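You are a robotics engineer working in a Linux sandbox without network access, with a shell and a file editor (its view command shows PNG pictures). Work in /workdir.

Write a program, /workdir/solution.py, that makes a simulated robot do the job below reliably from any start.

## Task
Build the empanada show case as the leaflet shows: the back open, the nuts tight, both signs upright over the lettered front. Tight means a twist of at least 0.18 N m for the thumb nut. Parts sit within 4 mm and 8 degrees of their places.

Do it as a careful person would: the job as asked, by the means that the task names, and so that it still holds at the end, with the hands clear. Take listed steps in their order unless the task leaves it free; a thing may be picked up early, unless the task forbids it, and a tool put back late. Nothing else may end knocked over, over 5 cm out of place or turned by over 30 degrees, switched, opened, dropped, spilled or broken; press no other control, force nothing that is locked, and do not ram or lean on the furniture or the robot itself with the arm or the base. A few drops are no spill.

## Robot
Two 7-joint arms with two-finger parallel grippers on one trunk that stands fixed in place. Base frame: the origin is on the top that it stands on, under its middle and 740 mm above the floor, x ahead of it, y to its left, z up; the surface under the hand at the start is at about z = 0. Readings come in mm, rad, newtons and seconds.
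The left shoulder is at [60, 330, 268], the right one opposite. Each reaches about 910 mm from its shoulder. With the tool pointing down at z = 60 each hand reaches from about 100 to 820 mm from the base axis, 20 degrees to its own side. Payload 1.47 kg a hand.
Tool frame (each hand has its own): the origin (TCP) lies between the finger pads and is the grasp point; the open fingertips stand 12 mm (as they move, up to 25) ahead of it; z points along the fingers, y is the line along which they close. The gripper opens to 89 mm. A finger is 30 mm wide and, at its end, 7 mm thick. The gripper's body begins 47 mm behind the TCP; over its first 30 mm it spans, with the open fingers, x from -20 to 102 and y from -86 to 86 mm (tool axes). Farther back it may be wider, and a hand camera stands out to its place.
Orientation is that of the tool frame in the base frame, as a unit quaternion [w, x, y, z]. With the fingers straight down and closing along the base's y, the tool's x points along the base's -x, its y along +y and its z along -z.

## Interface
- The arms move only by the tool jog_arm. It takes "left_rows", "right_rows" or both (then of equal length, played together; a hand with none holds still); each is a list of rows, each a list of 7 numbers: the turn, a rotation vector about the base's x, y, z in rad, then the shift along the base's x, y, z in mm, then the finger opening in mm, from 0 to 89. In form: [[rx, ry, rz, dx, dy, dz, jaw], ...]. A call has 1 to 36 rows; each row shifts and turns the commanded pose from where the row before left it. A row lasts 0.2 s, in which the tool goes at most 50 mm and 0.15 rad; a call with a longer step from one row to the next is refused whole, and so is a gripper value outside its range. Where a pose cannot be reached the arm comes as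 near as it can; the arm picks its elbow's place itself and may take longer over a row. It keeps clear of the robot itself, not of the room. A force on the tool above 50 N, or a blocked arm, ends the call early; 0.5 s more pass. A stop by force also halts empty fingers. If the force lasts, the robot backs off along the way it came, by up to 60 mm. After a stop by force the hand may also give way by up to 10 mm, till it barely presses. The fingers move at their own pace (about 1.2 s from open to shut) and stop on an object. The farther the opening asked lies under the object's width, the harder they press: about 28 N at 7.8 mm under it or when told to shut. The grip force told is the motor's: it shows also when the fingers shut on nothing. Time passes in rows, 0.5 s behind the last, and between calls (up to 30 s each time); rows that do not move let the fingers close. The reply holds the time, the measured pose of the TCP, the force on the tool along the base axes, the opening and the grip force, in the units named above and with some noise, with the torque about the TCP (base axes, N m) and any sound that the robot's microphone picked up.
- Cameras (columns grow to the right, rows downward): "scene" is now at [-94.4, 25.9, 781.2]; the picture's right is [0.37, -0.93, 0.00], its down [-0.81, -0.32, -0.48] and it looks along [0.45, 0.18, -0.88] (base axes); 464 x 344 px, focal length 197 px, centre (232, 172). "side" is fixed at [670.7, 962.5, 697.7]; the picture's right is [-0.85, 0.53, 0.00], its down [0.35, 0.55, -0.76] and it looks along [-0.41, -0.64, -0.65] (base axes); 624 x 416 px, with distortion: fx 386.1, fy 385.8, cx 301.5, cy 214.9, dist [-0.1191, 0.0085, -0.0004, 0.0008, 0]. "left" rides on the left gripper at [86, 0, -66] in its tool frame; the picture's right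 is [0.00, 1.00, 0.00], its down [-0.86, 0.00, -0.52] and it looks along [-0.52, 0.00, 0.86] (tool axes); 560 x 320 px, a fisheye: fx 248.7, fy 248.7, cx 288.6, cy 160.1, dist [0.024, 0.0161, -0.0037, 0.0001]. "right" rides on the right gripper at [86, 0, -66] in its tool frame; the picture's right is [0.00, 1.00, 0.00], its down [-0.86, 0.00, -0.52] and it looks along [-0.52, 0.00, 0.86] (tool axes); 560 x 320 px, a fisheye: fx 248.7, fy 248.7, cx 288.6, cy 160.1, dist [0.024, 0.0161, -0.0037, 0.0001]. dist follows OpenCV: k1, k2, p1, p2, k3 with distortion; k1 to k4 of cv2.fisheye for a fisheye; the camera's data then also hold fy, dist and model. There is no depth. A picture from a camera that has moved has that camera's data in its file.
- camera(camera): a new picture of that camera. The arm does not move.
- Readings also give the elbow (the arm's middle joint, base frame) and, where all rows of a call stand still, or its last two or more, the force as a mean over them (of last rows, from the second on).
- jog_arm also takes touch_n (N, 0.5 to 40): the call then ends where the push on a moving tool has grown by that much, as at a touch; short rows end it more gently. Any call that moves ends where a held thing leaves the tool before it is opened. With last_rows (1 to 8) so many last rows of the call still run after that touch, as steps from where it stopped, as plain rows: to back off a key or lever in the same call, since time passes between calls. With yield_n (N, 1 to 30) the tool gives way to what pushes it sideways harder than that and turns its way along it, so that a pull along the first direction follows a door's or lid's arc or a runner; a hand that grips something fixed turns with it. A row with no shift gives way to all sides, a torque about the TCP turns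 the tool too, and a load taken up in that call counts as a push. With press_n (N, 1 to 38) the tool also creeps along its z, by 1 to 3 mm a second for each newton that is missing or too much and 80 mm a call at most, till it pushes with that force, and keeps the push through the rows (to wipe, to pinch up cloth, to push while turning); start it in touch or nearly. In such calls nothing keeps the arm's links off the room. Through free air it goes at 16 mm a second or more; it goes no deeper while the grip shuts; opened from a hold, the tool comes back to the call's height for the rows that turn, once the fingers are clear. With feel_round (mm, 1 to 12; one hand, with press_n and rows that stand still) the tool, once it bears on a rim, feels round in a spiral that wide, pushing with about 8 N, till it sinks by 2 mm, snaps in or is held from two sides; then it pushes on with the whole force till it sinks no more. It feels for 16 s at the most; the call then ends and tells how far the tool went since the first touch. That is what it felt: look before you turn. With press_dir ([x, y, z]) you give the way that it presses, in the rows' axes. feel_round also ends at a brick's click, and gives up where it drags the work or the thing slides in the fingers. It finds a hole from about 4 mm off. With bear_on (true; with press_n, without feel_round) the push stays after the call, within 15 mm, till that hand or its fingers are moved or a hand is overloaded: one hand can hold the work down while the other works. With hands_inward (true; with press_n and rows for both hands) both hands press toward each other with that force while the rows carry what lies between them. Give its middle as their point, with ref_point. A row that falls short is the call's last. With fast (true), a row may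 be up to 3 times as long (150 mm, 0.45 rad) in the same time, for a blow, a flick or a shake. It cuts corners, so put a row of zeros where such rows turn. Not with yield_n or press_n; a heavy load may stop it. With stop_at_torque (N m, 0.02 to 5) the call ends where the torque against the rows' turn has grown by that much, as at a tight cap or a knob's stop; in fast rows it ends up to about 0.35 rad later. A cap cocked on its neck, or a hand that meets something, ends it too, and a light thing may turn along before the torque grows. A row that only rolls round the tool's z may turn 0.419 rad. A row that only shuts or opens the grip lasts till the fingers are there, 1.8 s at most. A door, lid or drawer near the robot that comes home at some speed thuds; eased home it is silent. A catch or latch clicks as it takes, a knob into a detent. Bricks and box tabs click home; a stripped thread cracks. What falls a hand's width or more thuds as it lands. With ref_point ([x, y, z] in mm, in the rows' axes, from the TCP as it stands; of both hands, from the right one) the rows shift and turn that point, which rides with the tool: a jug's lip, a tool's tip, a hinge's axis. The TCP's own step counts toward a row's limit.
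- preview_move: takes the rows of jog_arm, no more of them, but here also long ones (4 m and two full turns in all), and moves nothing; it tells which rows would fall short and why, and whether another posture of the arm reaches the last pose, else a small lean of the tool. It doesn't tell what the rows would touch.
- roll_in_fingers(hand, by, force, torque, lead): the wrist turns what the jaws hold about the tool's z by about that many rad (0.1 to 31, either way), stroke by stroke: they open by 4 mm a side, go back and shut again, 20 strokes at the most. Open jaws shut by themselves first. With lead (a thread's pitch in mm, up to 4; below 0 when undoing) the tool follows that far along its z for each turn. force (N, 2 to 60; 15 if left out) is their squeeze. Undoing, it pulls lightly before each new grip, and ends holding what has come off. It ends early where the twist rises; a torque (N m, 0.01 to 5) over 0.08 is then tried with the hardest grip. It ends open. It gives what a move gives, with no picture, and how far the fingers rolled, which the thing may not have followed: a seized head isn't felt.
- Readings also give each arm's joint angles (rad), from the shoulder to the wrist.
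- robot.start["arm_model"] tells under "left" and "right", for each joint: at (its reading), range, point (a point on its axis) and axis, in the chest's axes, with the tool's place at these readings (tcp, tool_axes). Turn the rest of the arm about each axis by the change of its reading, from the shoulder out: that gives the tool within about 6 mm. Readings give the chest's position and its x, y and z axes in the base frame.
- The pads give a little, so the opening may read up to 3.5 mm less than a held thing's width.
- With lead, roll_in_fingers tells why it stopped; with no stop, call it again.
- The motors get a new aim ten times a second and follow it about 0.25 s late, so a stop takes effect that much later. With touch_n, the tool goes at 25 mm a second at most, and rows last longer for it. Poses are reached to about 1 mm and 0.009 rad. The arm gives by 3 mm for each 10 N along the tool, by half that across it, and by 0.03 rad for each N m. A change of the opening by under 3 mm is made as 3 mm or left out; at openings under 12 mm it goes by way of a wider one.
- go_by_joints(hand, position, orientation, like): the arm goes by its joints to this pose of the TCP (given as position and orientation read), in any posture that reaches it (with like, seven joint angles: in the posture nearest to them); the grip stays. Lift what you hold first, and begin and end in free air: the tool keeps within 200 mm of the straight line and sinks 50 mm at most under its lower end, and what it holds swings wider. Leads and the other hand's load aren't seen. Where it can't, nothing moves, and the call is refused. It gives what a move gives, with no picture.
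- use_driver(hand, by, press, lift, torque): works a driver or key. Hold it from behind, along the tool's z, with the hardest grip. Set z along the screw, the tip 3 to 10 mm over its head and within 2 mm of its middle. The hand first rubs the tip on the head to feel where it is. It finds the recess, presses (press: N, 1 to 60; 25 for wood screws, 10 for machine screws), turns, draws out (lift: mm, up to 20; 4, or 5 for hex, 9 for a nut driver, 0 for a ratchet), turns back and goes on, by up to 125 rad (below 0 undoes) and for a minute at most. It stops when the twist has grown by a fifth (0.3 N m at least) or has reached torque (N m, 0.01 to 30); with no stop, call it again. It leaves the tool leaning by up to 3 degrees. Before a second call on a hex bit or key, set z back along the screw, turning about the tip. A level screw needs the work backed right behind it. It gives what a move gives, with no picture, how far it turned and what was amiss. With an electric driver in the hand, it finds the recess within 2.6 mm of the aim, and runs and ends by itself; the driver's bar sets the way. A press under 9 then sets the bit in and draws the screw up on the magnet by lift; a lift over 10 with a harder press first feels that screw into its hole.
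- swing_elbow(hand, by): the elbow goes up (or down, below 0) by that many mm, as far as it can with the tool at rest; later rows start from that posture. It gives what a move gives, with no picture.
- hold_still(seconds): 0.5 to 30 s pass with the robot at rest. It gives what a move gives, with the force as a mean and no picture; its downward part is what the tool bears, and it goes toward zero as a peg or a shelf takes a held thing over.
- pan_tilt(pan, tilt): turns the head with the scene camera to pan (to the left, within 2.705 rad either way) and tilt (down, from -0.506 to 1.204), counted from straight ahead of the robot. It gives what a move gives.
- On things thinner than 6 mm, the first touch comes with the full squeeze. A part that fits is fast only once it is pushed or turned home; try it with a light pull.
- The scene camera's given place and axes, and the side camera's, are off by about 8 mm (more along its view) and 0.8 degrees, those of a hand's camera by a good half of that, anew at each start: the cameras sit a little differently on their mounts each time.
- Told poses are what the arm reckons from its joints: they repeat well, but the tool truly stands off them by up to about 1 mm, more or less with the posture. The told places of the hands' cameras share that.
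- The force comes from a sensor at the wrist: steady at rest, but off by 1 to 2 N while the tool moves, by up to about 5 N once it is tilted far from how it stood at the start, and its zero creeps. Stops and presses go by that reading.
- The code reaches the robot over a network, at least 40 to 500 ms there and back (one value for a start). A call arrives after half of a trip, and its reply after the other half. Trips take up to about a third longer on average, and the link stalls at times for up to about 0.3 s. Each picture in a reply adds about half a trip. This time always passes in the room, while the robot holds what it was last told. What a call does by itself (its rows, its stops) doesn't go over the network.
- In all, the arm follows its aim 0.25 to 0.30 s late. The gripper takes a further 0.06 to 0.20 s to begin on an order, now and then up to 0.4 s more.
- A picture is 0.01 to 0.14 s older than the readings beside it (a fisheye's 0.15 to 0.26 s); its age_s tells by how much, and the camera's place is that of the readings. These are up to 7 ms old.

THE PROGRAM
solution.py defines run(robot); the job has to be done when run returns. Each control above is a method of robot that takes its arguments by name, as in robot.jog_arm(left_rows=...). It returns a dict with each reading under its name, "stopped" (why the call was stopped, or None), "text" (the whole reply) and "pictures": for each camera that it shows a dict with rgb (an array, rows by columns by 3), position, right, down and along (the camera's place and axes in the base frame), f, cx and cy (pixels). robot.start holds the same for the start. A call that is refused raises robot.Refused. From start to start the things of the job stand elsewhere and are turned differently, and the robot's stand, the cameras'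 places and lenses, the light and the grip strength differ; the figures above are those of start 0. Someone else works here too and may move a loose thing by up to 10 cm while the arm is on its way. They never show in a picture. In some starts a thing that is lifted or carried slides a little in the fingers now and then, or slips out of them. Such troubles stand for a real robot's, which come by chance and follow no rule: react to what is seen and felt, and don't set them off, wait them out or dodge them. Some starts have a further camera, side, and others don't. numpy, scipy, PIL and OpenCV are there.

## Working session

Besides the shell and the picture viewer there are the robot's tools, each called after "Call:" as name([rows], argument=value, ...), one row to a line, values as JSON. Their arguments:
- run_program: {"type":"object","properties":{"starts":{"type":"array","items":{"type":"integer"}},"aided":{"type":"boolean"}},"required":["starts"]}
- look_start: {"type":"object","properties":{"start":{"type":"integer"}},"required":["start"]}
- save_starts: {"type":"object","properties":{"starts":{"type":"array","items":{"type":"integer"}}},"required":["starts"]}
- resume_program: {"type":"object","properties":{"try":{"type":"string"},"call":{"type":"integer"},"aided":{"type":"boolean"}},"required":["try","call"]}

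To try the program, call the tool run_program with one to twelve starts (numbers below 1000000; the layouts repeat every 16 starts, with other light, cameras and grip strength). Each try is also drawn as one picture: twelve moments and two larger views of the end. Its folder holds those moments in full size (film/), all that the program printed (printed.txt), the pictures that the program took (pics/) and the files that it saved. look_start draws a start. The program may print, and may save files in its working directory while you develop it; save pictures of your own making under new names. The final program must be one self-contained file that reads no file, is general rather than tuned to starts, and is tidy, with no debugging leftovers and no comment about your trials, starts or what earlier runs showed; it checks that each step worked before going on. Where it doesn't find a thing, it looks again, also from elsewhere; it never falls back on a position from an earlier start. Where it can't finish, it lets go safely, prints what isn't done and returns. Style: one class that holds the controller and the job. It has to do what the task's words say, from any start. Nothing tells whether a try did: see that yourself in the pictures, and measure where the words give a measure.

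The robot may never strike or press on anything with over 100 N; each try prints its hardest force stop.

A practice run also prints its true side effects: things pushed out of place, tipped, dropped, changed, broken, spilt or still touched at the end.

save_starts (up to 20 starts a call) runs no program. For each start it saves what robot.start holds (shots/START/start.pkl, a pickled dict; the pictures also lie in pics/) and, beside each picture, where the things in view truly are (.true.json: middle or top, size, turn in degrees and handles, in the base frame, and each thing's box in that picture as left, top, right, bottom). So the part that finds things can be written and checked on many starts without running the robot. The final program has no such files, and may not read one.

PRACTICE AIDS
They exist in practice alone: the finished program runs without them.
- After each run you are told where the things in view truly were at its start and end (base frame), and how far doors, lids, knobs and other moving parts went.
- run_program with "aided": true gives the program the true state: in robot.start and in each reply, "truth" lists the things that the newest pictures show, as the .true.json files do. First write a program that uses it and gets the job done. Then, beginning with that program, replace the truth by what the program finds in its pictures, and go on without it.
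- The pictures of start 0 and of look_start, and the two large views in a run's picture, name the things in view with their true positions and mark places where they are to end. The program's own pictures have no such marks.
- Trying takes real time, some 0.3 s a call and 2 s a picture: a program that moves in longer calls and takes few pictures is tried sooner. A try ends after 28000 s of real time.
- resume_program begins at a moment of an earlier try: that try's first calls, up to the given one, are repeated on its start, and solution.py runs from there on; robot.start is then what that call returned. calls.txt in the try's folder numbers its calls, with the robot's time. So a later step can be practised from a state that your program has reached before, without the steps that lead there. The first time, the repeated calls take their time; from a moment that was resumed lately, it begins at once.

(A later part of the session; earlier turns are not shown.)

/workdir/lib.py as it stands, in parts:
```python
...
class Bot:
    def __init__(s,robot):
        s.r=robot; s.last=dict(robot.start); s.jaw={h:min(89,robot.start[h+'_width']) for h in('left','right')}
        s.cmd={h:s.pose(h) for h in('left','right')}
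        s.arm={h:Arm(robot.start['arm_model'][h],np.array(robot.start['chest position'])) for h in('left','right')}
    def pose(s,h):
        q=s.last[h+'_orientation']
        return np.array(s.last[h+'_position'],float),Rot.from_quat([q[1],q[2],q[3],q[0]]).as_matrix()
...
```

View /workdir/v/a.png

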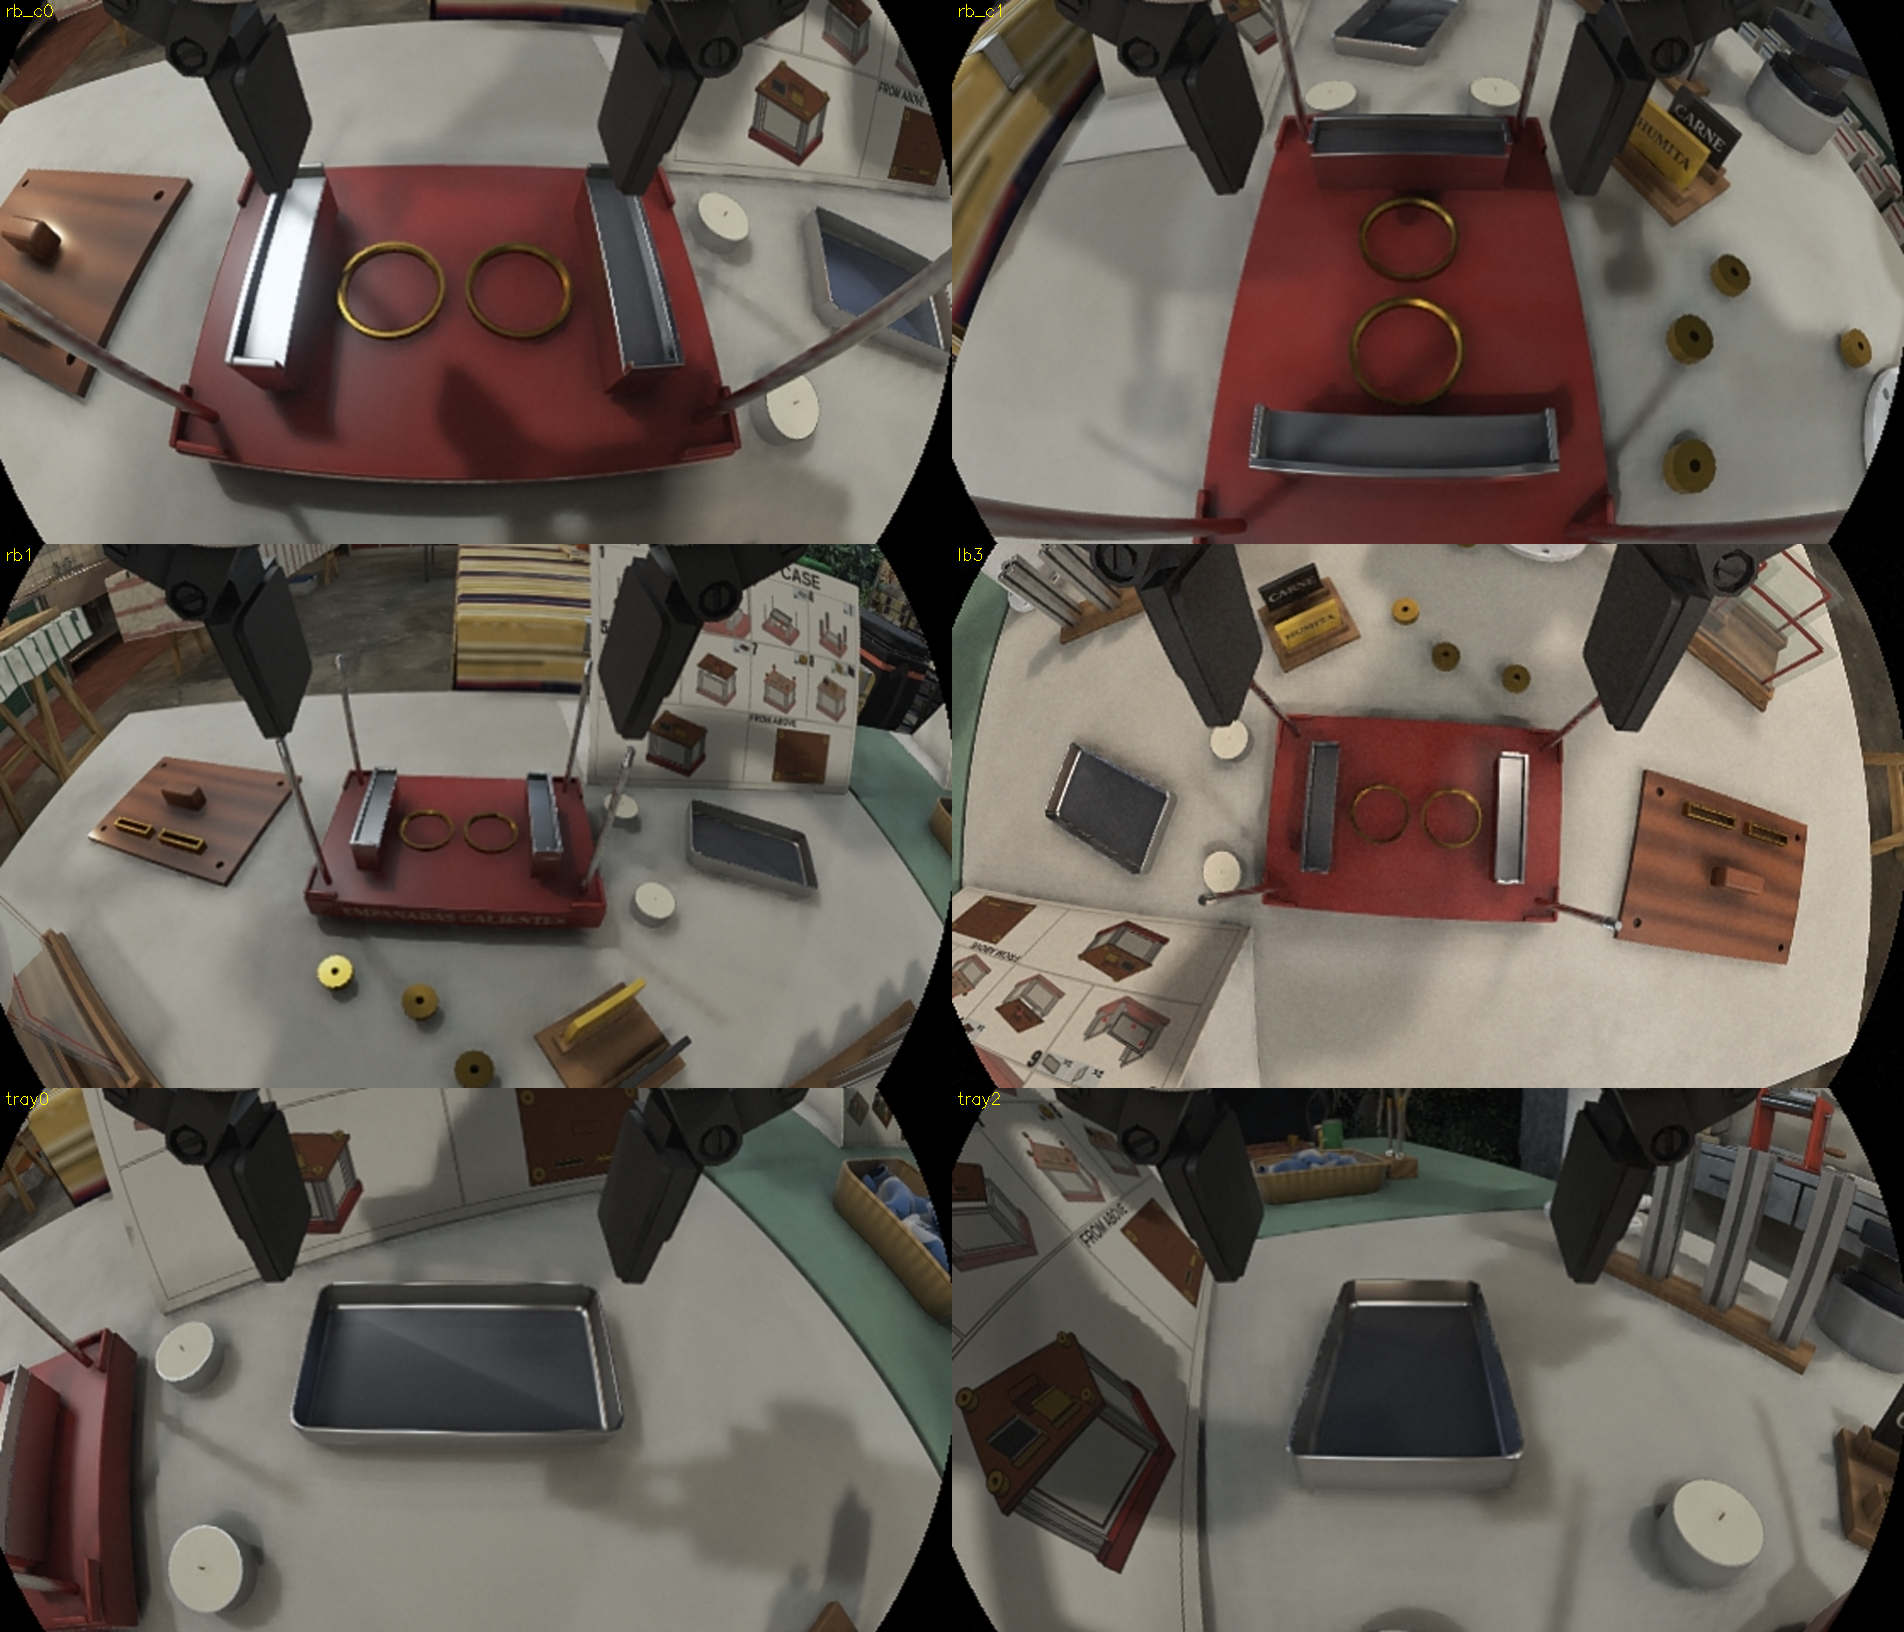

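View /workdir/v/b.png

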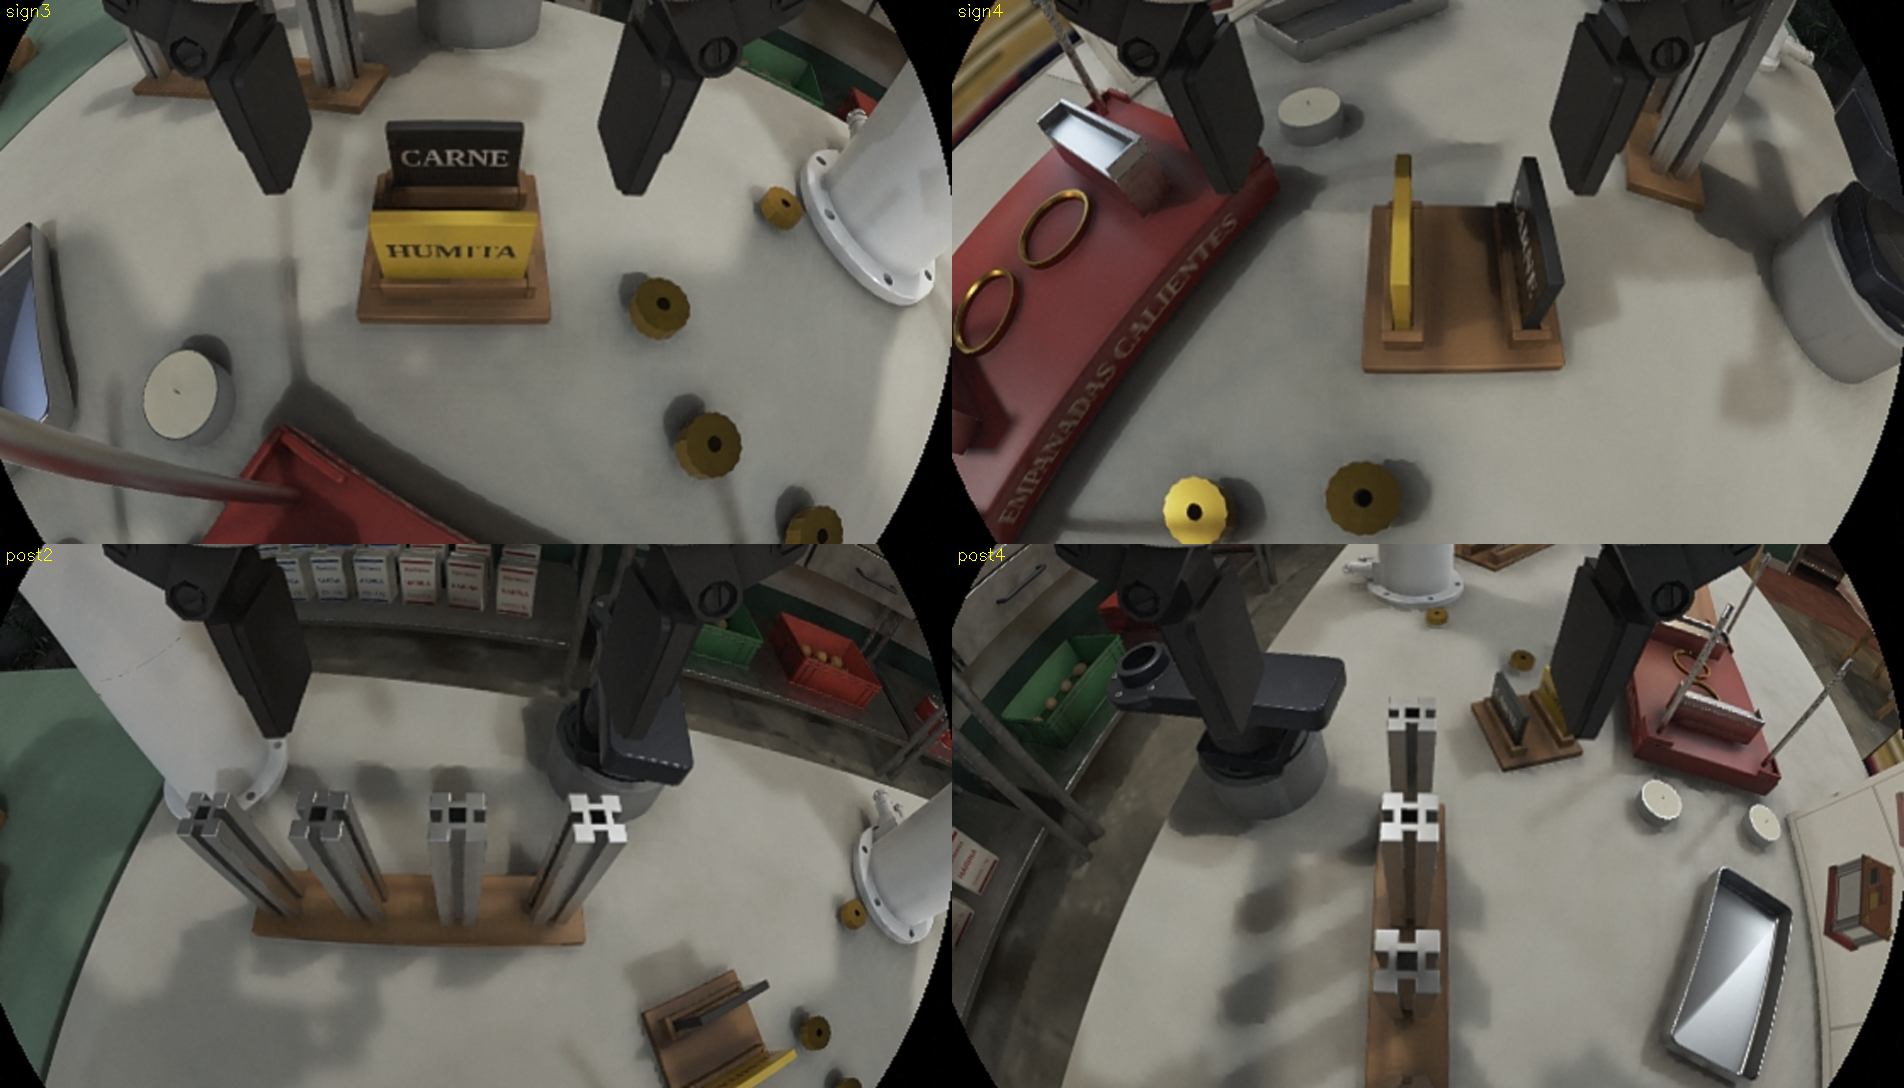

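```bash
cd /workdir && cat > eng.py <<'E'
import numpy as np, cv2, pickle, glob
from scipy.spatial.transform import Rotation as Rot
np.set_printoptions(precision=2,suppress=True,linewidth=200)
def rz(d):
    c,s=np.cos(np.radians(d)),np.sin(np.radians(d)); return np.array([[c,-s,0],[s,c,0],[0,0,1.]])
class View:
    def __init__(s,p):
        s.p=p; s.rgb=p['rgb'].astype(np.float32); R=np.array([p['right'],p['down'],p['along']],float).T
        u,_,v=np.linalg.svd(R); s.R0=u@v; s.c0=np.array(p['position'],float); s.hand=p['hand']; s.set(np.zeros(6))
    def set(s,d,off=0):
        s.c=s.c0+s.R0@d[:3]+off; s.R=s.R0@cv2.Rodrigues(np.radians(d[3:6]))[0]; return s
    def project(s,P):
        p=s.p; q=(np.asarray(P,float)-s.c)@s.R
        r=np.hypot(q[...,0],q[...,1])+1e-9; th=np.arctan2(r,q[...,2]); k=p['dist']; t2=th*th
        d=th*(1+t2*(k[0]+t2*(k[1]+t2*(k[2]+t2*k[3]))))/r
        return np.stack([p['f']*d*q[...,0]+p['cx'],p['fy']*d*q[...,1]+p['cy']],-1)
    def sample(s,uv,img=None,inter=cv2.INTER_LINEAR):
        uv=uv.astype(np.float32)-OFF
        return cv2.remap(s.rgb if img is None else img,uv[...,0],uv[...,1],inter)
    def plane(s,o,u,v,w,h,st):
        a,b=np.meshgrid((np.arange(int(w/st))+.5)*st-w/2,(np.arange(int(h/st))+.5)*st-h/2)
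        return s.sample(s.project(np.array(o,float)+a[...,None]*np.array(u,float)+b[...,None]*np.array(v,float)),inter=cv2.INTER_CUBIC)
    def edges(s,P,T,chan,reach,signed=False):
        uv=s.project(P); t=s.project(P+0.3*T)-uv; t/=np.linalg.norm(t,axis=1)[:,None]+1e-9; n=np.c_[t[:,1],-t[:,0]]
        k=np.arange(-2*reach-3,2*reach+4)*0.5
        im=s.rgb if chan is None else s.rgb@np.array(chan,np.float32)
        pr=sum(s.sample(uv[:,None]+k[None,:,None]*n[:,None]+a*t[:,None],im) for a in(-1,0,1))/3
        g=(pr[:,4:]+pr[:,3:-1]-pr[:,1:-3]-pr[:,:-4])/3; k=k[2:-2]
        g=np.linalg.norm(g,axis=2) if chan is None else (g if signed else abs(g))
        i=np.argmax((g*np.exp(-0.5*(k/(reach*0.9))**2))[:,1:-1]*((g[:,1:-1]>=g[:,:-2])&(g[:,1:-1]>=g[:,2:])),1)+1; r=np.arange(len(P))
        a,b,c=g[r,i-1],g[r,i],g[r,i+1]
        off=k[i]+0.25*np.clip((a-c)/np.minimum(a-2*b+c,-1e-6),-1,1)
        ok=(b>=a)&(b>=c)&(uv[:,0]>4)&(uv[:,0]<555)&(uv[:,1]>4)&(uv[:,1]<315)&(np.hypot(uv[:,0]-288,uv[:,1]-160)<280)
        ok&=~((uv[:,1]>195)&(abs(abs(uv[:,0]-288)-130)<60))
        return uv+off[:,None]*n,n,b*ok
OFF=0.0
def load(d,pat): return [View(pickle.load(open(f,'rb'))) for f in sorted(glob.glob(f'{d}/{pat}.pkl'))]
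def seg(a,b,step=3):
    a,b=np.array(a,float),np.array(b,float); L=np.linalg.norm(b-a); n=max(2,int(round(L/step)))
    return a+((np.arange(n)+.5)/n)[:,None]*(b-a),np.tile((b-a)/L,(n,1))
def circ(c,r,n=32):
    a=np.arange(n)*2*np.pi/n
    return np.array(c,float)+r*np.c_[np.cos(a),np.sin(a),0*a],np.c_[-np.sin(a),np.cos(a),0*a]
def cat(L): return np.vstack([l[0] for l in L]),np.vstack([l[1] for l in L])
def gn(res,x,iters=4,scale=0.5):
    x=np.array(x,float)
    for _ in range(iters):
        r,pri=res(x); w=np.r_[1/np.sqrt(1+(r/scale)**2),np.ones(len(pri))]; r=np.r_[r,pri]
        J=np.array([(np.concatenate(res(x+1e-3*e))-r)/1e-3 for e in np.eye(len(x))]).T
        A=J*w[:,None]; H=A.T@A+1e-6*np.eye(len(x)); x=x-np.linalg.solve(H,A.T@(r*w))
    return x,res(x)[0],np.sqrt(np.diag(np.linalg.inv(H)))*0.3
def save(name,ims,cols):
    h=max(i.shape[0] for i in ims); w=max(i.shape[1] for i in ims)
    M=np.zeros(((len(ims)+cols-1)//cols*h,cols*w,3),np.uint8)
    for k,i in enumerate(ims): M[(k//cols)*h:(k//cols)*h+i.shape[0],(k%cols)*w:(k%cols)*w+i.shape[1]]=np.clip(i,0,255)
    cv2.imwrite(name,M[:,:,::-1])
def grid(im,w,h,st,major=10,gain=1.0):
    im=np.ascontiguousarray(np.clip(im*gain,0,255).astype(np.uint8))
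    for a in np.arange(-(w/2//major)*major,w/2,major):
        for b in np.arange(-(h/2//major)*major,h/2,major):
            cv2.circle(im,(int(round((a+w/2)/st-.5)),int(round((b+h/2)/st-.5))),2 if(a==0 and b==0) else 1,(0,255,255),-1)
    return im
E
cat > cal0.py <<'E'
from eng import *
import sys
def base_model(v,x,y,yaw,L,W,H):
    R=rz(yaw); c=(v.c-[x,y,0])@R; S=[]
    for sx,sy,m in((1,0,L),(-1,0,L),(0,1,W),(0,-1,W)):
        near=c[0]*sx+c[1]*sy-m
        S.append((sx,sy,near))
    return S
def pts(S,x,y,yaw,L,W,H):
    out=[]
    for sx,sy,near in S:
        if abs(near)<0: continue
        z=0 if near>0 else H; e=(48 if sx else 88)
        o=np.array([sx*L,sy*W,z]); t=np.array([-sy,sx,0]); out.append(seg(o-t*e,o+t*e))
    P,T=cat(out); R=rz(yaw); return P@R.T+[x,y,0],T@R.T
cal={}
for h,pat in(('right','rb*'),('left','lb*')):
    V=load('runs/004_start0',pat)
    x=np.r_[np.zeros(6),400,195,-93,120,80,24,0,np.zeros(3*len(V))]
    for reach in(10,6,3,2,2):
        M=[]
        for k,v in enumerate(V):
            v.set(x[:6],x[13+3*k:16+3*k]); S=base_model(v,*x[6:12]); P,T=pts(S,*x[6:12]); uv,n,w=v.edges(P,T,(1,-.5,-.5),reach); M.append((S,uv,n,w>4))
        def res(x):
            r=[]
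            for k,(v,(S,uv,n,ok)) in enumerate(zip(V,M)):
                v.set(x[:6],x[13+3*k:16+3*k]); r.append(((v.project(pts(S,*x[6:12])[0]+[0,0,x[12]])-uv)*n).sum(1)[ok])
            return np.concatenate(r),np.r_[x[13:]/0.3,x[12]*100]
        x,r,sd=gn(res,x,3,reach/4)
    print(h,x[:13],'\n sd',sd[:13],len(r),np.median(abs(r)),r.std()); print(x[13:].reshape(-1,3).T); cal[h]=x[:6]
pickle.dump(cal,open('cal0.pkl','wb'))
E
python3 cal0.py
```

```text
right [ -1.77  -0.91  -3.96  -0.17   0.01  -0.14 400.07 196.   -93.24 119.57  79.3   24.27   0.  ] 
 sd [0.17 0.16 0.25 0.03 0.03 0.08 0.04 0.04 0.09 0.08 0.06 0.18 0.  ] 1647 0.13788546203342372 0.44739398717757206
[[ 0.15 -0.53 -0.09  0.12  0.26 -0.55  0.3  -0.07  0.17  0.23]
 [-0.07  0.14  0.17 -0.24  0.04 -0.05  0.21  0.03 -0.21 -0.01]
 [-0.17 -0.49  0.06 -0.04  0.18 -0.11  0.3  -0.18  0.04 -0.05]]
left [  3.71   1.56 -26.05   0.31   0.03  -0.54 399.69 195.27 -92.91 133.15  88.5   22.4    0.  ] 
 sd [0.74 0.42 3.4  0.06 0.11 0.2  0.05 0.05 0.22 1.25 0.84 0.35 0.  ] 1266 0.13643175338585312 0.39294754321034864
[[ 0.1   0.2  -0.39 -0.16  0.27  0.27 -0.28]
 [ 0.22 -0.18 -0.06  0.03  0.21 -0.23  0.01]
 [ 0.05  0.11  0.14 -0.38  0.16 -0.24  0.06]]
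```

```bash
cd /workdir && sed -i 's|np.r_\[x\[13:\]/0.3,x\[12\]\*100\]|np.r_[x[13:]/0.3,x[12]*100,(x[9:12]-[119.57,79.3,24.2])*(30 if h=="left" else 0)]|' cal0.py && python3 cal0.py && cat > geo.py <<'E'
from eng import *
cal=pickle.load(open('cal0.pkl','rb'))
def L(name,d='runs/004_start0'):
    v=load(d,name)[0]; return v.set(cal[v.hand])
def ortho(v,pose,o,w,h,st,u=(1,0,0),vv=(0,-1,0),major=10,gain=1.3):
    R=rz(pose[2]); return grid(v.plane(R@np.array(o,float)+[pose[0],pose[1],0],R@np.array(u,float),R@np.array(vv,float),w,h,st),w,h,st,major,gain)
B=(400.05,195.9,-93.2)
E
python3 - <<'E'
from geo import *
ims=[ortho(L('rb_c0'),B,(0,0,26),250,170,0.27),ortho(L('rb_c1'),B,(0,0,26),250,170,0.27),ortho(L('rb_c0'),B,(0,0,58),250,170,0.27),ortho(L('rb_c1'),B,(0,0,58),250,170,0.27)]
save('v/a.png',ims,2)
E
```

```text
right [ -1.77  -0.91  -3.96  -0.17   0.01  -0.14 400.07 196.   -93.24 119.57  79.3   24.27   0.  ] 
 sd [0.17 0.16 0.25 0.03 0.03 0.08 0.04 0.04 0.09 0.08 0.06 0.18 0.  ] 1647 0.13788546203419338 0.447393987175831
[[ 0.15 -0.53 -0.09  0.12  0.26 -0.55  0.3  -0.07  0.17  0.23]
 [-0.07  0.14  0.17 -0.24  0.04 -0.05  0.21  0.03 -0.21 -0.01]
 [-0.17 -0.49  0.06 -0.04  0.18 -0.11  0.3  -0.18  0.04 -0.05]]
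left [  2.84  -0.07  10.86   0.17   0.13  -0.7  399.72 195.14 -92.75 119.57  79.3   24.2    0.  ] 
 sd [0.65 0.32 0.07 0.05 0.11 0.2  0.04 0.05 0.22 0.01 0.01 0.01 0.  ] 1240 0.14979632683545951 0.34652144275219204
[[ 0.09  0.21 -0.06 -0.54  0.33  0.29 -0.32]
 [ 0.22 -0.19 -0.16  0.02  0.26 -0.11 -0.04]
 [-0.03  0.07  0.14 -0.23  0.13 -0.36  0.03]]
```

View /workdir/v/a.png

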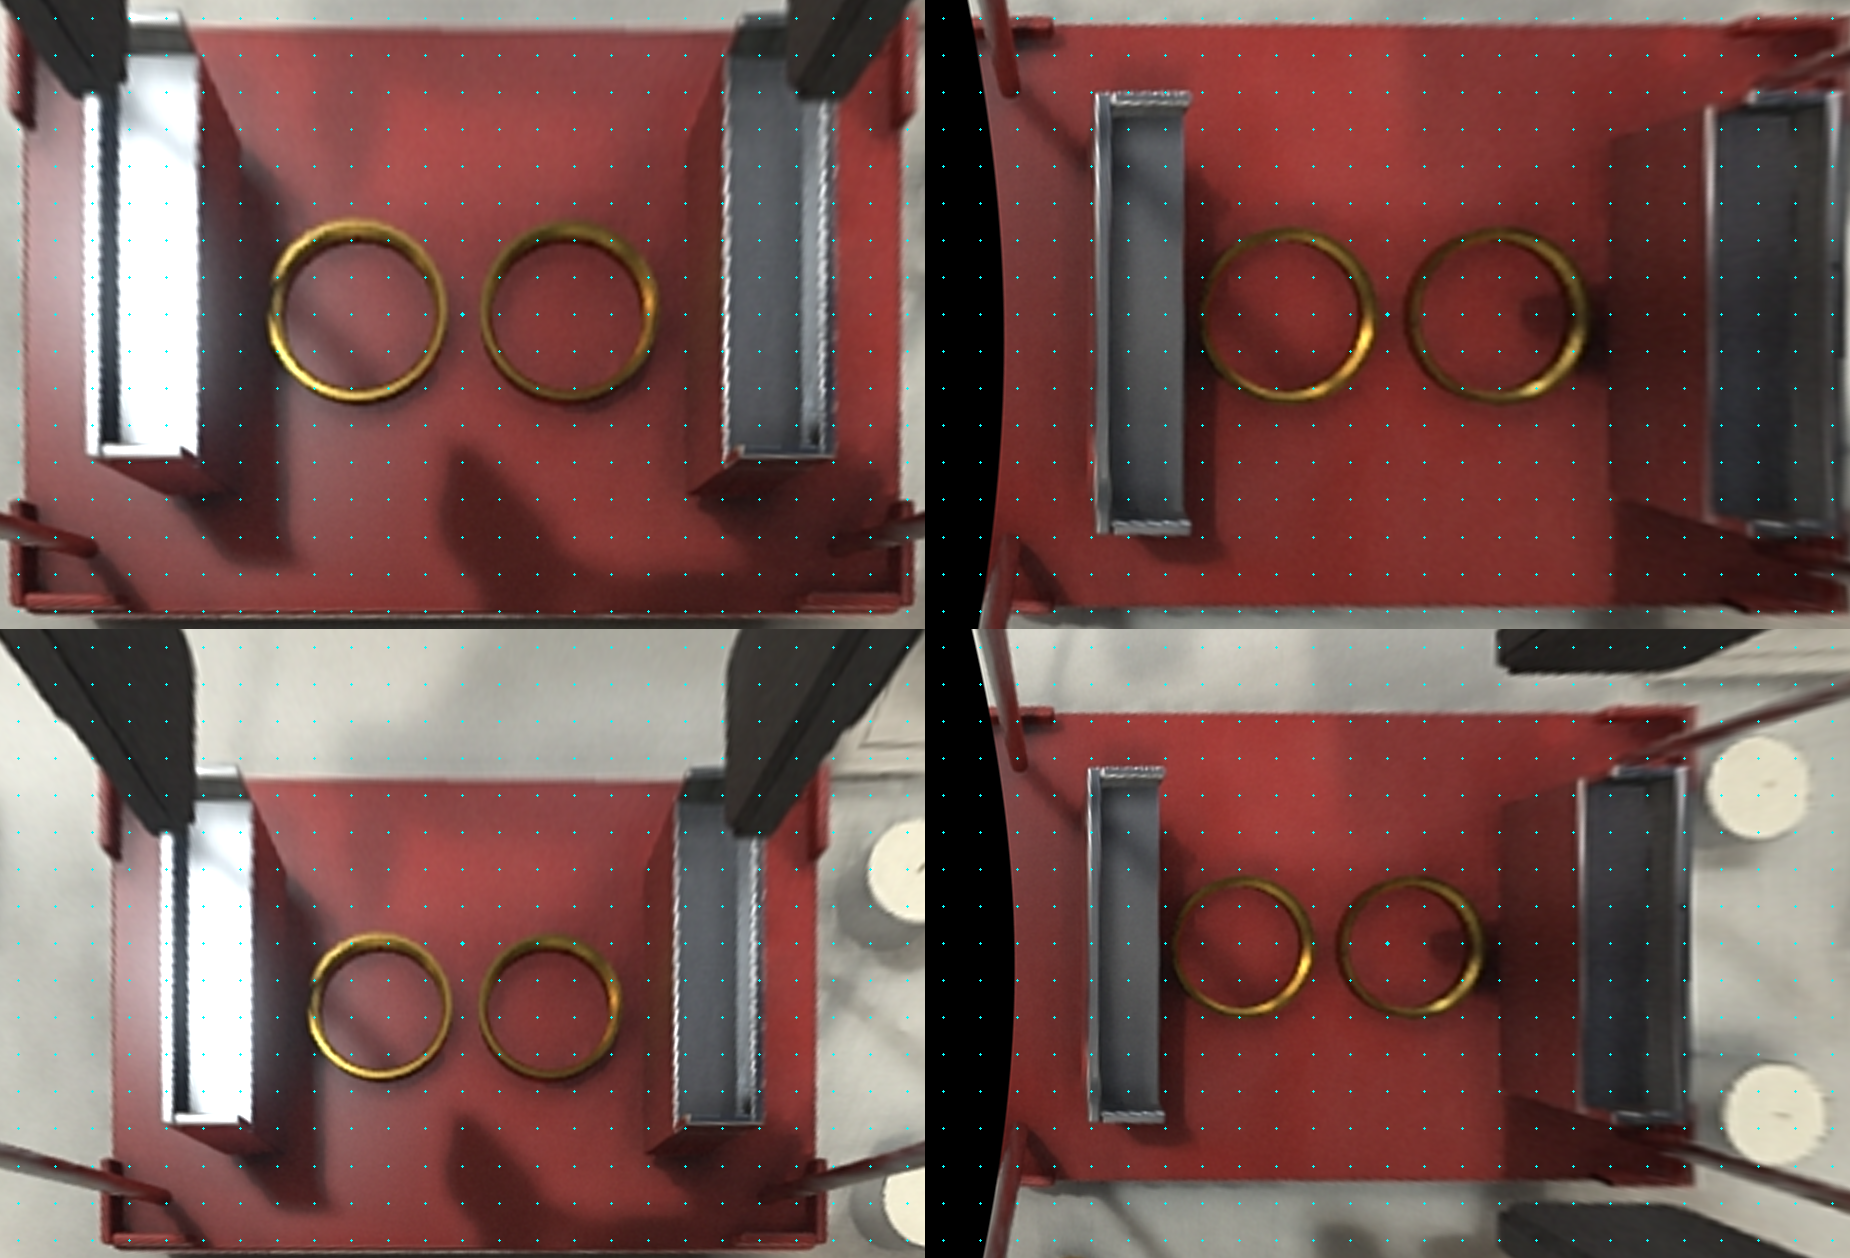

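```bash
cd /workdir && cat >> geo.py <<'E'
def facing(v,P,w,h,st,major=5,gain=1.3):
    P=np.array(P,float); d=P-v.c; d[2]=0; d/=np.linalg.norm(d)
    return grid(v.plane(P,[d[1],-d[0],0],[0,0,-1],w,h,st),w,h,st,major,gain)
def W(pose,o): return rz(pose[2])@np.array(o,float)+[pose[0],pose[1],0]
E
python3 - <<'E'
from geo import *
ims=[]
for n,d in (('rb1','004'),('rb0','004'),('rb2','004'),('lb1','004'),('jaw0','003'),('nut0','003')):
    v=L(n,f'runs/{d}_start0')
    for sx,sy in((-1,-1),(1,-1),(1,1),(-1,1)):
        ims.append(facing(v,W(B,(104*sx,64*sy,155)),30,60,0.2))
save('v/a.png',ims,12)
E
```

```text
(no output)
```

View /workdir/v/a.png

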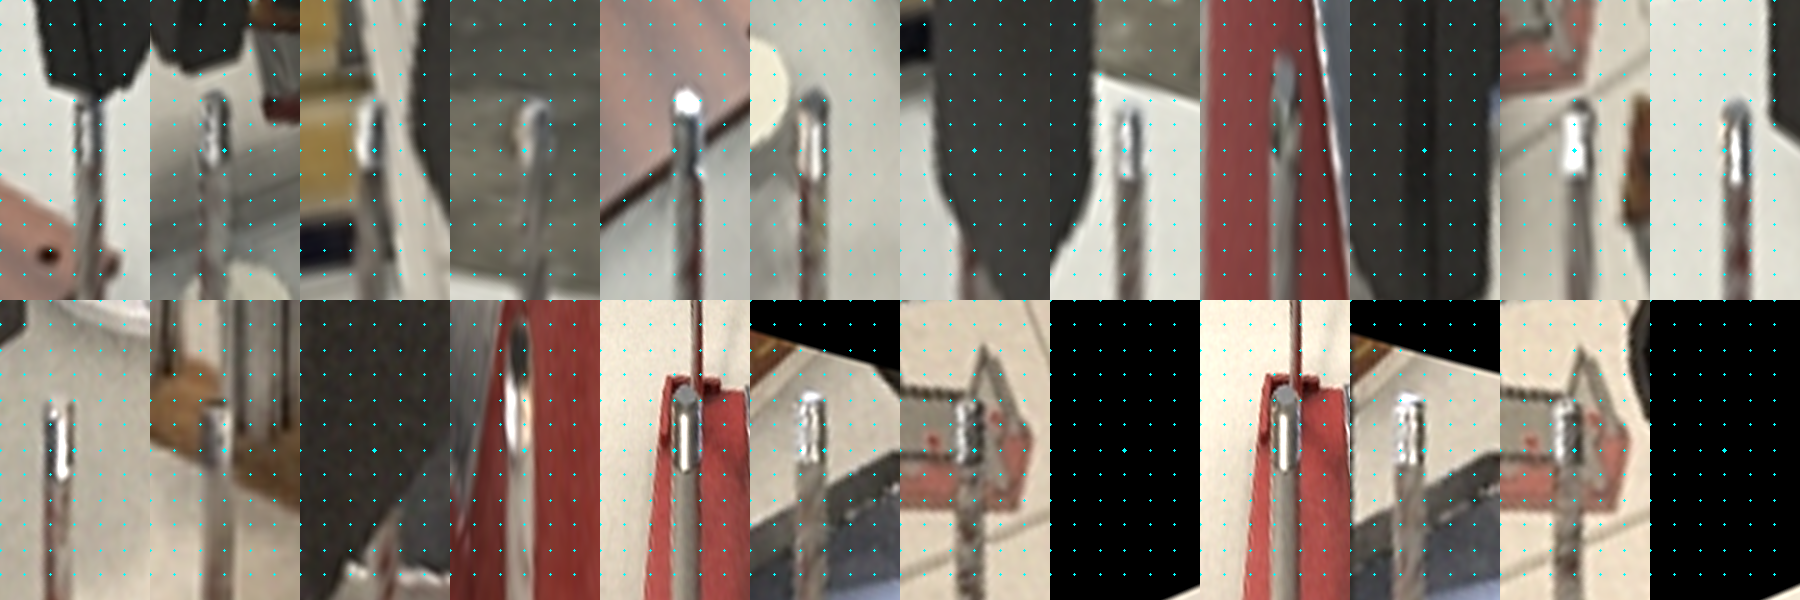

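```bash
cd /workdir && cat >> geo.py <<'E'
RED=(1,-.5,-.5); YEL=(.5,.5,-1); GREY=(.33,.33,.33)
def fit(V,model,x0,reaches=(5,3,2,2),prior=None,off=0.3,thr=4,names=None):
    """model(x,v)-> list of (P,T,chan,signed) with a fixed number of points"""
    n=len(x0); x=np.r_[x0,np.zeros(3*len(V))]; x0=np.array(x0,float)
    for reach in reaches:
        M=[]
        for k,v in enumerate(V):
            v.set(cal[v.hand],x[n+3*k:n+3+3*k]); v.c_fix=v.c.copy()
            m=[v.edges(P,T,ch,reach,sg) for P,T,ch,sg in model(x[:n],v)]
            M.append([np.concatenate(a) for a in zip(*m)])
        def res(x):
            r=[]
            for k,(v,(uv,nn,w)) in enumerate(zip(V,M)):
                v.set(cal[v.hand],x[n+3*k:n+3+3*k]); P=np.vstack([m[0] for m in model(x[:n],v)])
                r.append(((v.project(P)-uv)*nn).sum(1)[w>thr])
            return np.concatenate(r),np.r_[x[n:]/off,(x[:n]-x0)*(0.01 if prior is None else np.array(prior))]
        x,r,sd=gn(res,x,2,reach/5)
    print(' '.join(f'{a}={b:.2f}({c:.2f})' for a,b,c in zip(names.split(),x,sd)),'| n',len(r),'med',round(np.median(abs(r)),2))
    return x[:n]
def tf(pose,PT,ch=None,sg=False):
    R=rz(pose[2]); return PT[0]@R.T+[pose[0],pose[1],0],PT[1]@R.T,ch,sg
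def cs(a,b,n):
    a,b=np.array(a,float),np.array(b,float); return a+((np.arange(n)+.5)/n)[:,None]*(b-a),np.tile((b-a)/np.linalg.norm(b-a),(n,1))
def slab(v,pose,L,Wd,H,m=(6,6),n=(20,40),z0=0,c0=(0,0)):
    c=(v.c_fix-[pose[0],pose[1],0])@rz(pose[2])-[*c0,0]; out=[]
    for sx,sy in((1,0),(-1,0),(0,1),(0,-1)):
        z=z0 if c[0]*sx+c[1]*sy>(L if sx else Wd) else H; e=(Wd-m[0] if sx else L-m[1])
        o=np.array([c0[0]+sx*L,c0[1]+sy*Wd,z]); t=np.array([-sy,sx,0]); out.append(cs(o-t*e,o+t*e,n[0] if sx else n[1]))
    return cat(out)
def draw(v,model,x,sc=3):
    im=cv2.resize(v.p['rgb'],None,fx=sc,fy=sc,interpolation=cv2.INTER_CUBIC)
    for m in model(x,v):
        for u in v.project(m[0]): cv2.circle(im,tuple(int(round(a)) for a in (u+.5)*sc-.5),1,(0,255,255),-1)
    return im[::-1,::-1]
E
python3 - <<'E'
from geo import *
def base(x,v):
    out=[tf(x,slab(v,x,119.57,79.3,24.2,(32,32)),RED)]
    for sx,sy in((-1,-1),(1,-1),(1,1),(-1,1)):
        P=W(x,(x[3]*sx,x[4]*sy,0)); d=P-v.c_fix; t=np.array([d[1],-d[0],0])/np.hypot(*d[:2])
        for s in(-1,1): out.append((*cs(P+s*x[5]*t+[0,0,70],P+s*x[5]*t+[0,0,150],15),None,False))
    for s in(-1,1):
        out.append(tf(x,circ((s*x[6],0,x[7]),x[8]),(-.3,1,-.7))); out.append(tf(x,circ((s*x[6],0,x[7]),x[9]),(-.3,1,-.7)))
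    return out
for pat in ('rb*','lb*'):
    V=load('runs/004_start0',pat)
    x=fit(V,base,[400,195.9,-93.2,102.5,62.5,3,29,26,20.7,24.3],(2,2,1.5,1.5),names='x y yaw rx ry r ringx ringz ri ro')
def roof(x,v):
    out=[tf(x,slab(v,x,x[3],x[4],x[5]),RED)]
    for sx,sy in((-1,-1),(1,-1),(1,1),(-1,1)): out.append(tf(x,circ((x[6]*sx,x[7]*sy,x[5]),x[8],12),None))
    return out
V=load('runs/003_start0','roof*')
x=fit(V,roof,[456,511,-103,119.6,79.5,8,102.5,62.5,4],(4,3,2,1.5),names='x y yaw L W H hx hy hr')
ims=[ortho(V[k],x,(0,0,z),250,170,0.27) for k,z in ((1,8),(3,8),(4,18),(1,34))]
save('v/a.png',ims,2)
E
```

```text
x=400.01(0.03) y=195.86(0.03) yaw=-93.26(0.01) rx=102.19(0.03) ry=62.18(0.03) r=2.66(0.02) ringx=28.06(0.02) ringz=28.16(0.05) ri=19.56(0.02) ro=24.29(0.02) | n 3013 med 0.19
x=399.63(0.04) y=195.21(0.04) yaw=-92.76(0.01) rx=102.16(0.03) ry=62.19(0.03) r=2.78(0.02) ringx=28.09(0.03) ringz=27.56(0.07) ri=19.65(0.03) ro=24.36(0.03) | n 2294 med 0.19
x=455.58(0.05) y=511.32(0.05) yaw=-102.65(0.01) L=120.14(0.06) W=80.02(0.04) H=5.63(0.09) hx=102.27(0.06) hy=62.38(0.04) hr=4.37(0.03) | n 592 med 0.15
```

View /workdir/v/a.png

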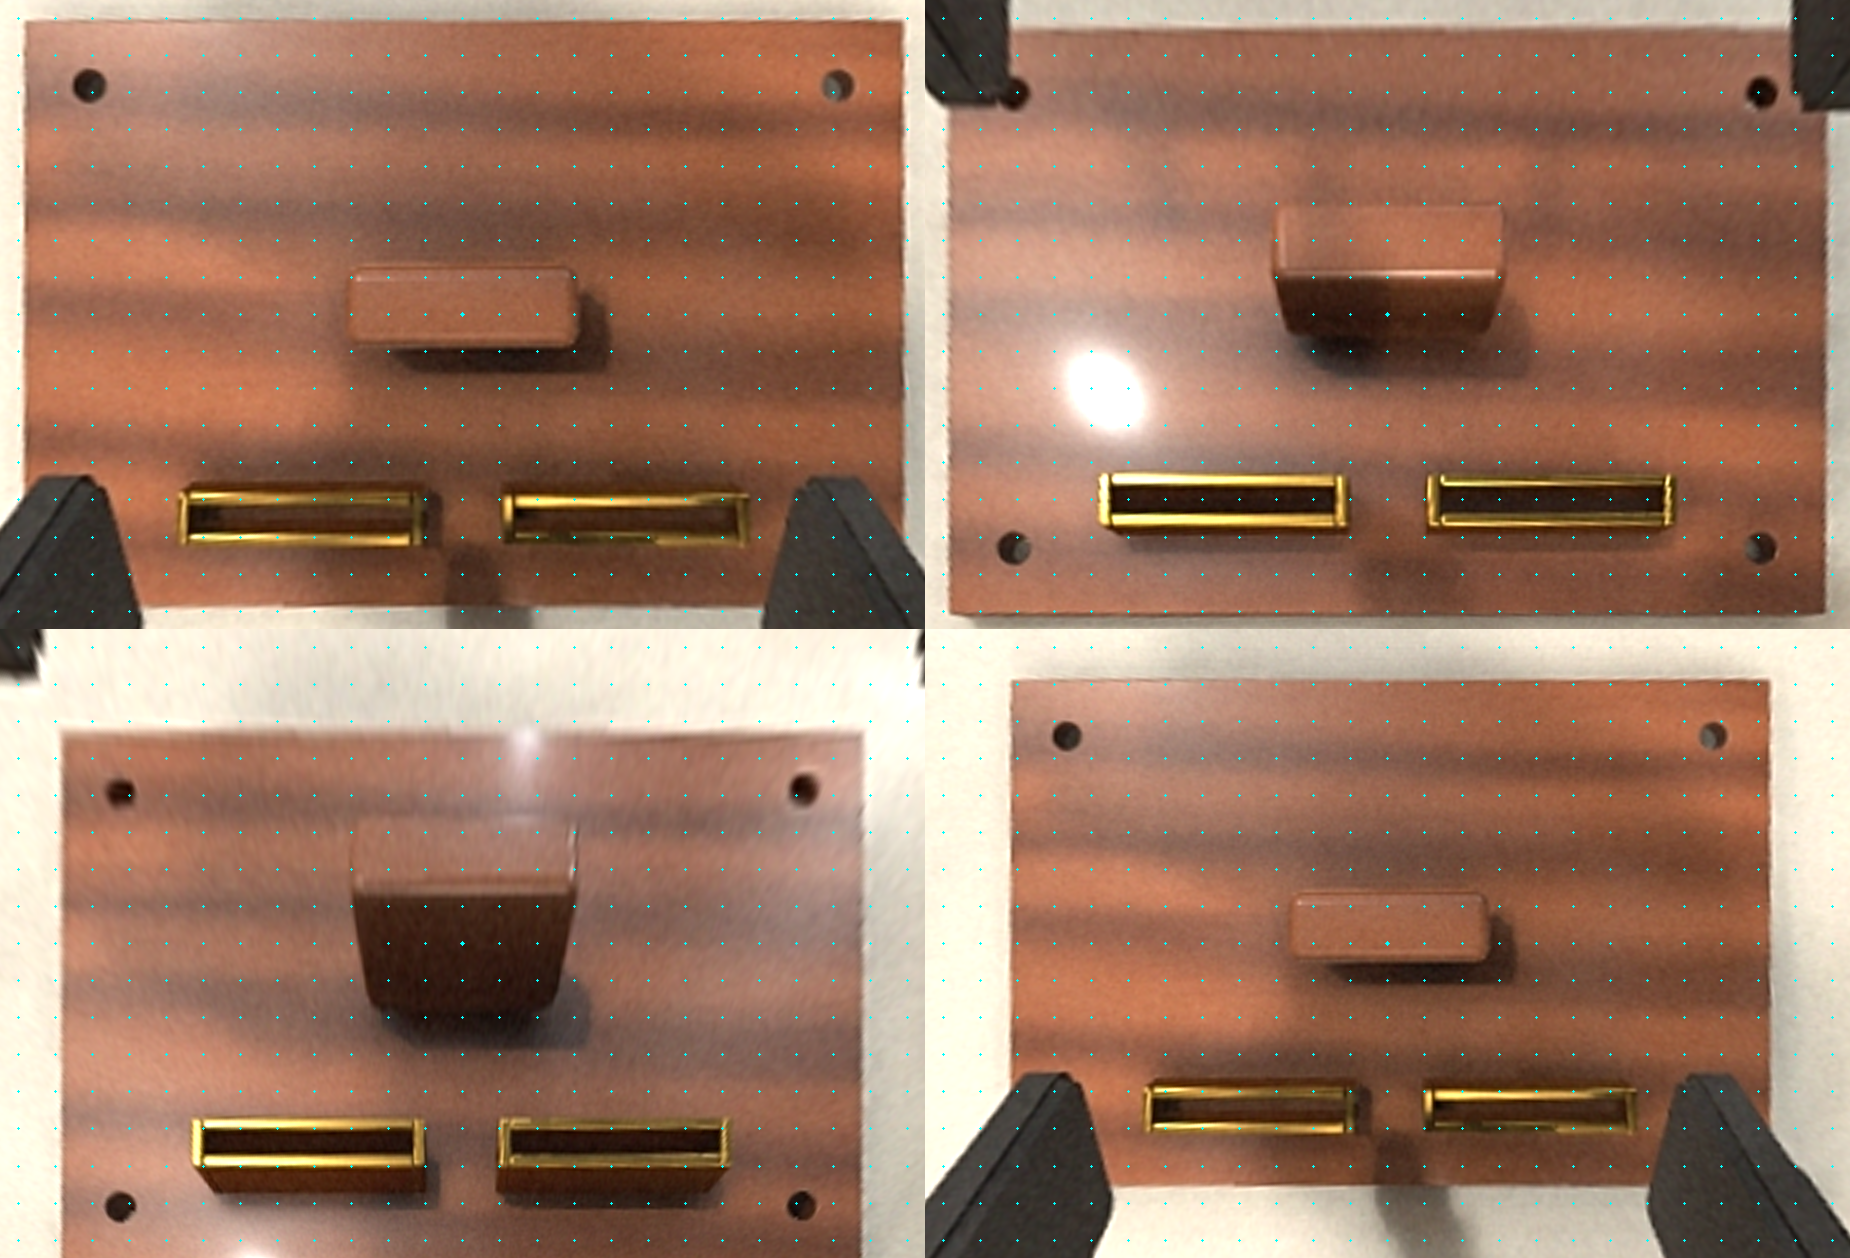

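```bash
cd /workdir && cat >> geo.py <<'E'
def rect(cx,cy,z,a,b,n=(4,12),m=1.0):
    return cat([cs((cx+a,cy-b+m,z),(cx+a,cy+b-m,z),n[0]),cs((cx+a-m,cy+b,z),(cx-a+m,cy+b,z),n[1]),cs((cx-a,cy+b-m,z),(cx-a,cy-b+m,z),n[0]),cs((cx-a+m,cy-b,z),(cx+a-m,cy-b,z),n[1])])
E
python3 - <<'E'
from geo import *
def roof(x,v):
    out=[tf(x,slab(v,x,120.1,80,5.7),RED)]
    for s in(-1,1):
        out.append(tf(x,rect(s*x[3],x[4],x[5],x[6],x[7]),(-.3,1,-.7)))
        out.append(tf(x,rect(s*x[3],x[4],x[5],x[8],x[9]),(-.3,1,-.7)))
    out.append(tf(x,rect(0,x[10],x[11],x[12],x[13],m=3),None))
    return out
V=load('runs/003_start0','roof*')
x=fit(V,roof,[455.6,511.3,-102.65,42,-52,16,28.5,3.5,31.5,6.5,0,34,27,9],(2,2,1.5,1.5),names='x y yaw cx cy cz ia ib oa ob hy hz ha hb')
def prof(a,s,d,h,z=128):
    out=[]
    for k in range(4):
        R=rz(90*k)
        for A,Bb,n in(((a,-a+1,z),(a,-s-1,z),4),((a,s+1,z),(a,a-1,z),4),((a-1,-s,z),(d+1,-s,z),2),((d+1,s,z),(a-1,s,z),2),((d,-s+1,z),(d,s-1,z),2),((h,h-1,z),(h,-h+1,z),3)):
            out.append(cs(R@A,R@Bb,n))
    return cat(out)
def posts(x,v):
    out=[tf(x,slab(v,x,x[3],x[4],8,n=(8,40)),RED)]
    for k in range(4):
        P,T=prof(*x[5:10]); out.append(tf(x,(P+[(k-1.5)*x[10],0,0],T),None))
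    return out
V=load('runs/004_start0','post*')
x=fit(V,posts,[146.7,-126.5,-79,112,20,12,3,7,4,128,60],(3,2,1.5,1.5),names='x y yaw L W a s d h z pitch')
ims=[ortho(V[k],x,(0,0,128),240,60,0.13,major=5) for k in (1,2)]+[ortho(V[1],x,(0,0,8),240,60,0.13,major=5),ortho(V[0],x,(0,0,8),240,60,0.13,major=5)]
save('v/a.png',ims,1)
E
```

```text
x=455.62(0.05) y=511.40(0.05) yaw=-102.69(0.01) cx=42.14(0.03) cy=-52.24(0.03) cz=16.11(0.05) ia=28.92(0.04) ib=3.50(0.02) oa=31.77(0.04) ob=6.66(0.02) hy=0.65(0.10) hz=32.72(0.09) ha=27.13(0.06) hb=9.24(0.07) | n 1079 med 0.18
x=146.96(0.05) y=-125.75(0.05) yaw=-79.62(0.01) L=113.55(0.28) W=19.80(0.10) a=11.45(0.02) s=3.18(0.02) d=6.64(0.03) h=3.61(0.02) z=125.54(0.11) pitch=60.19(0.04) | n 1047 med 0.28
```

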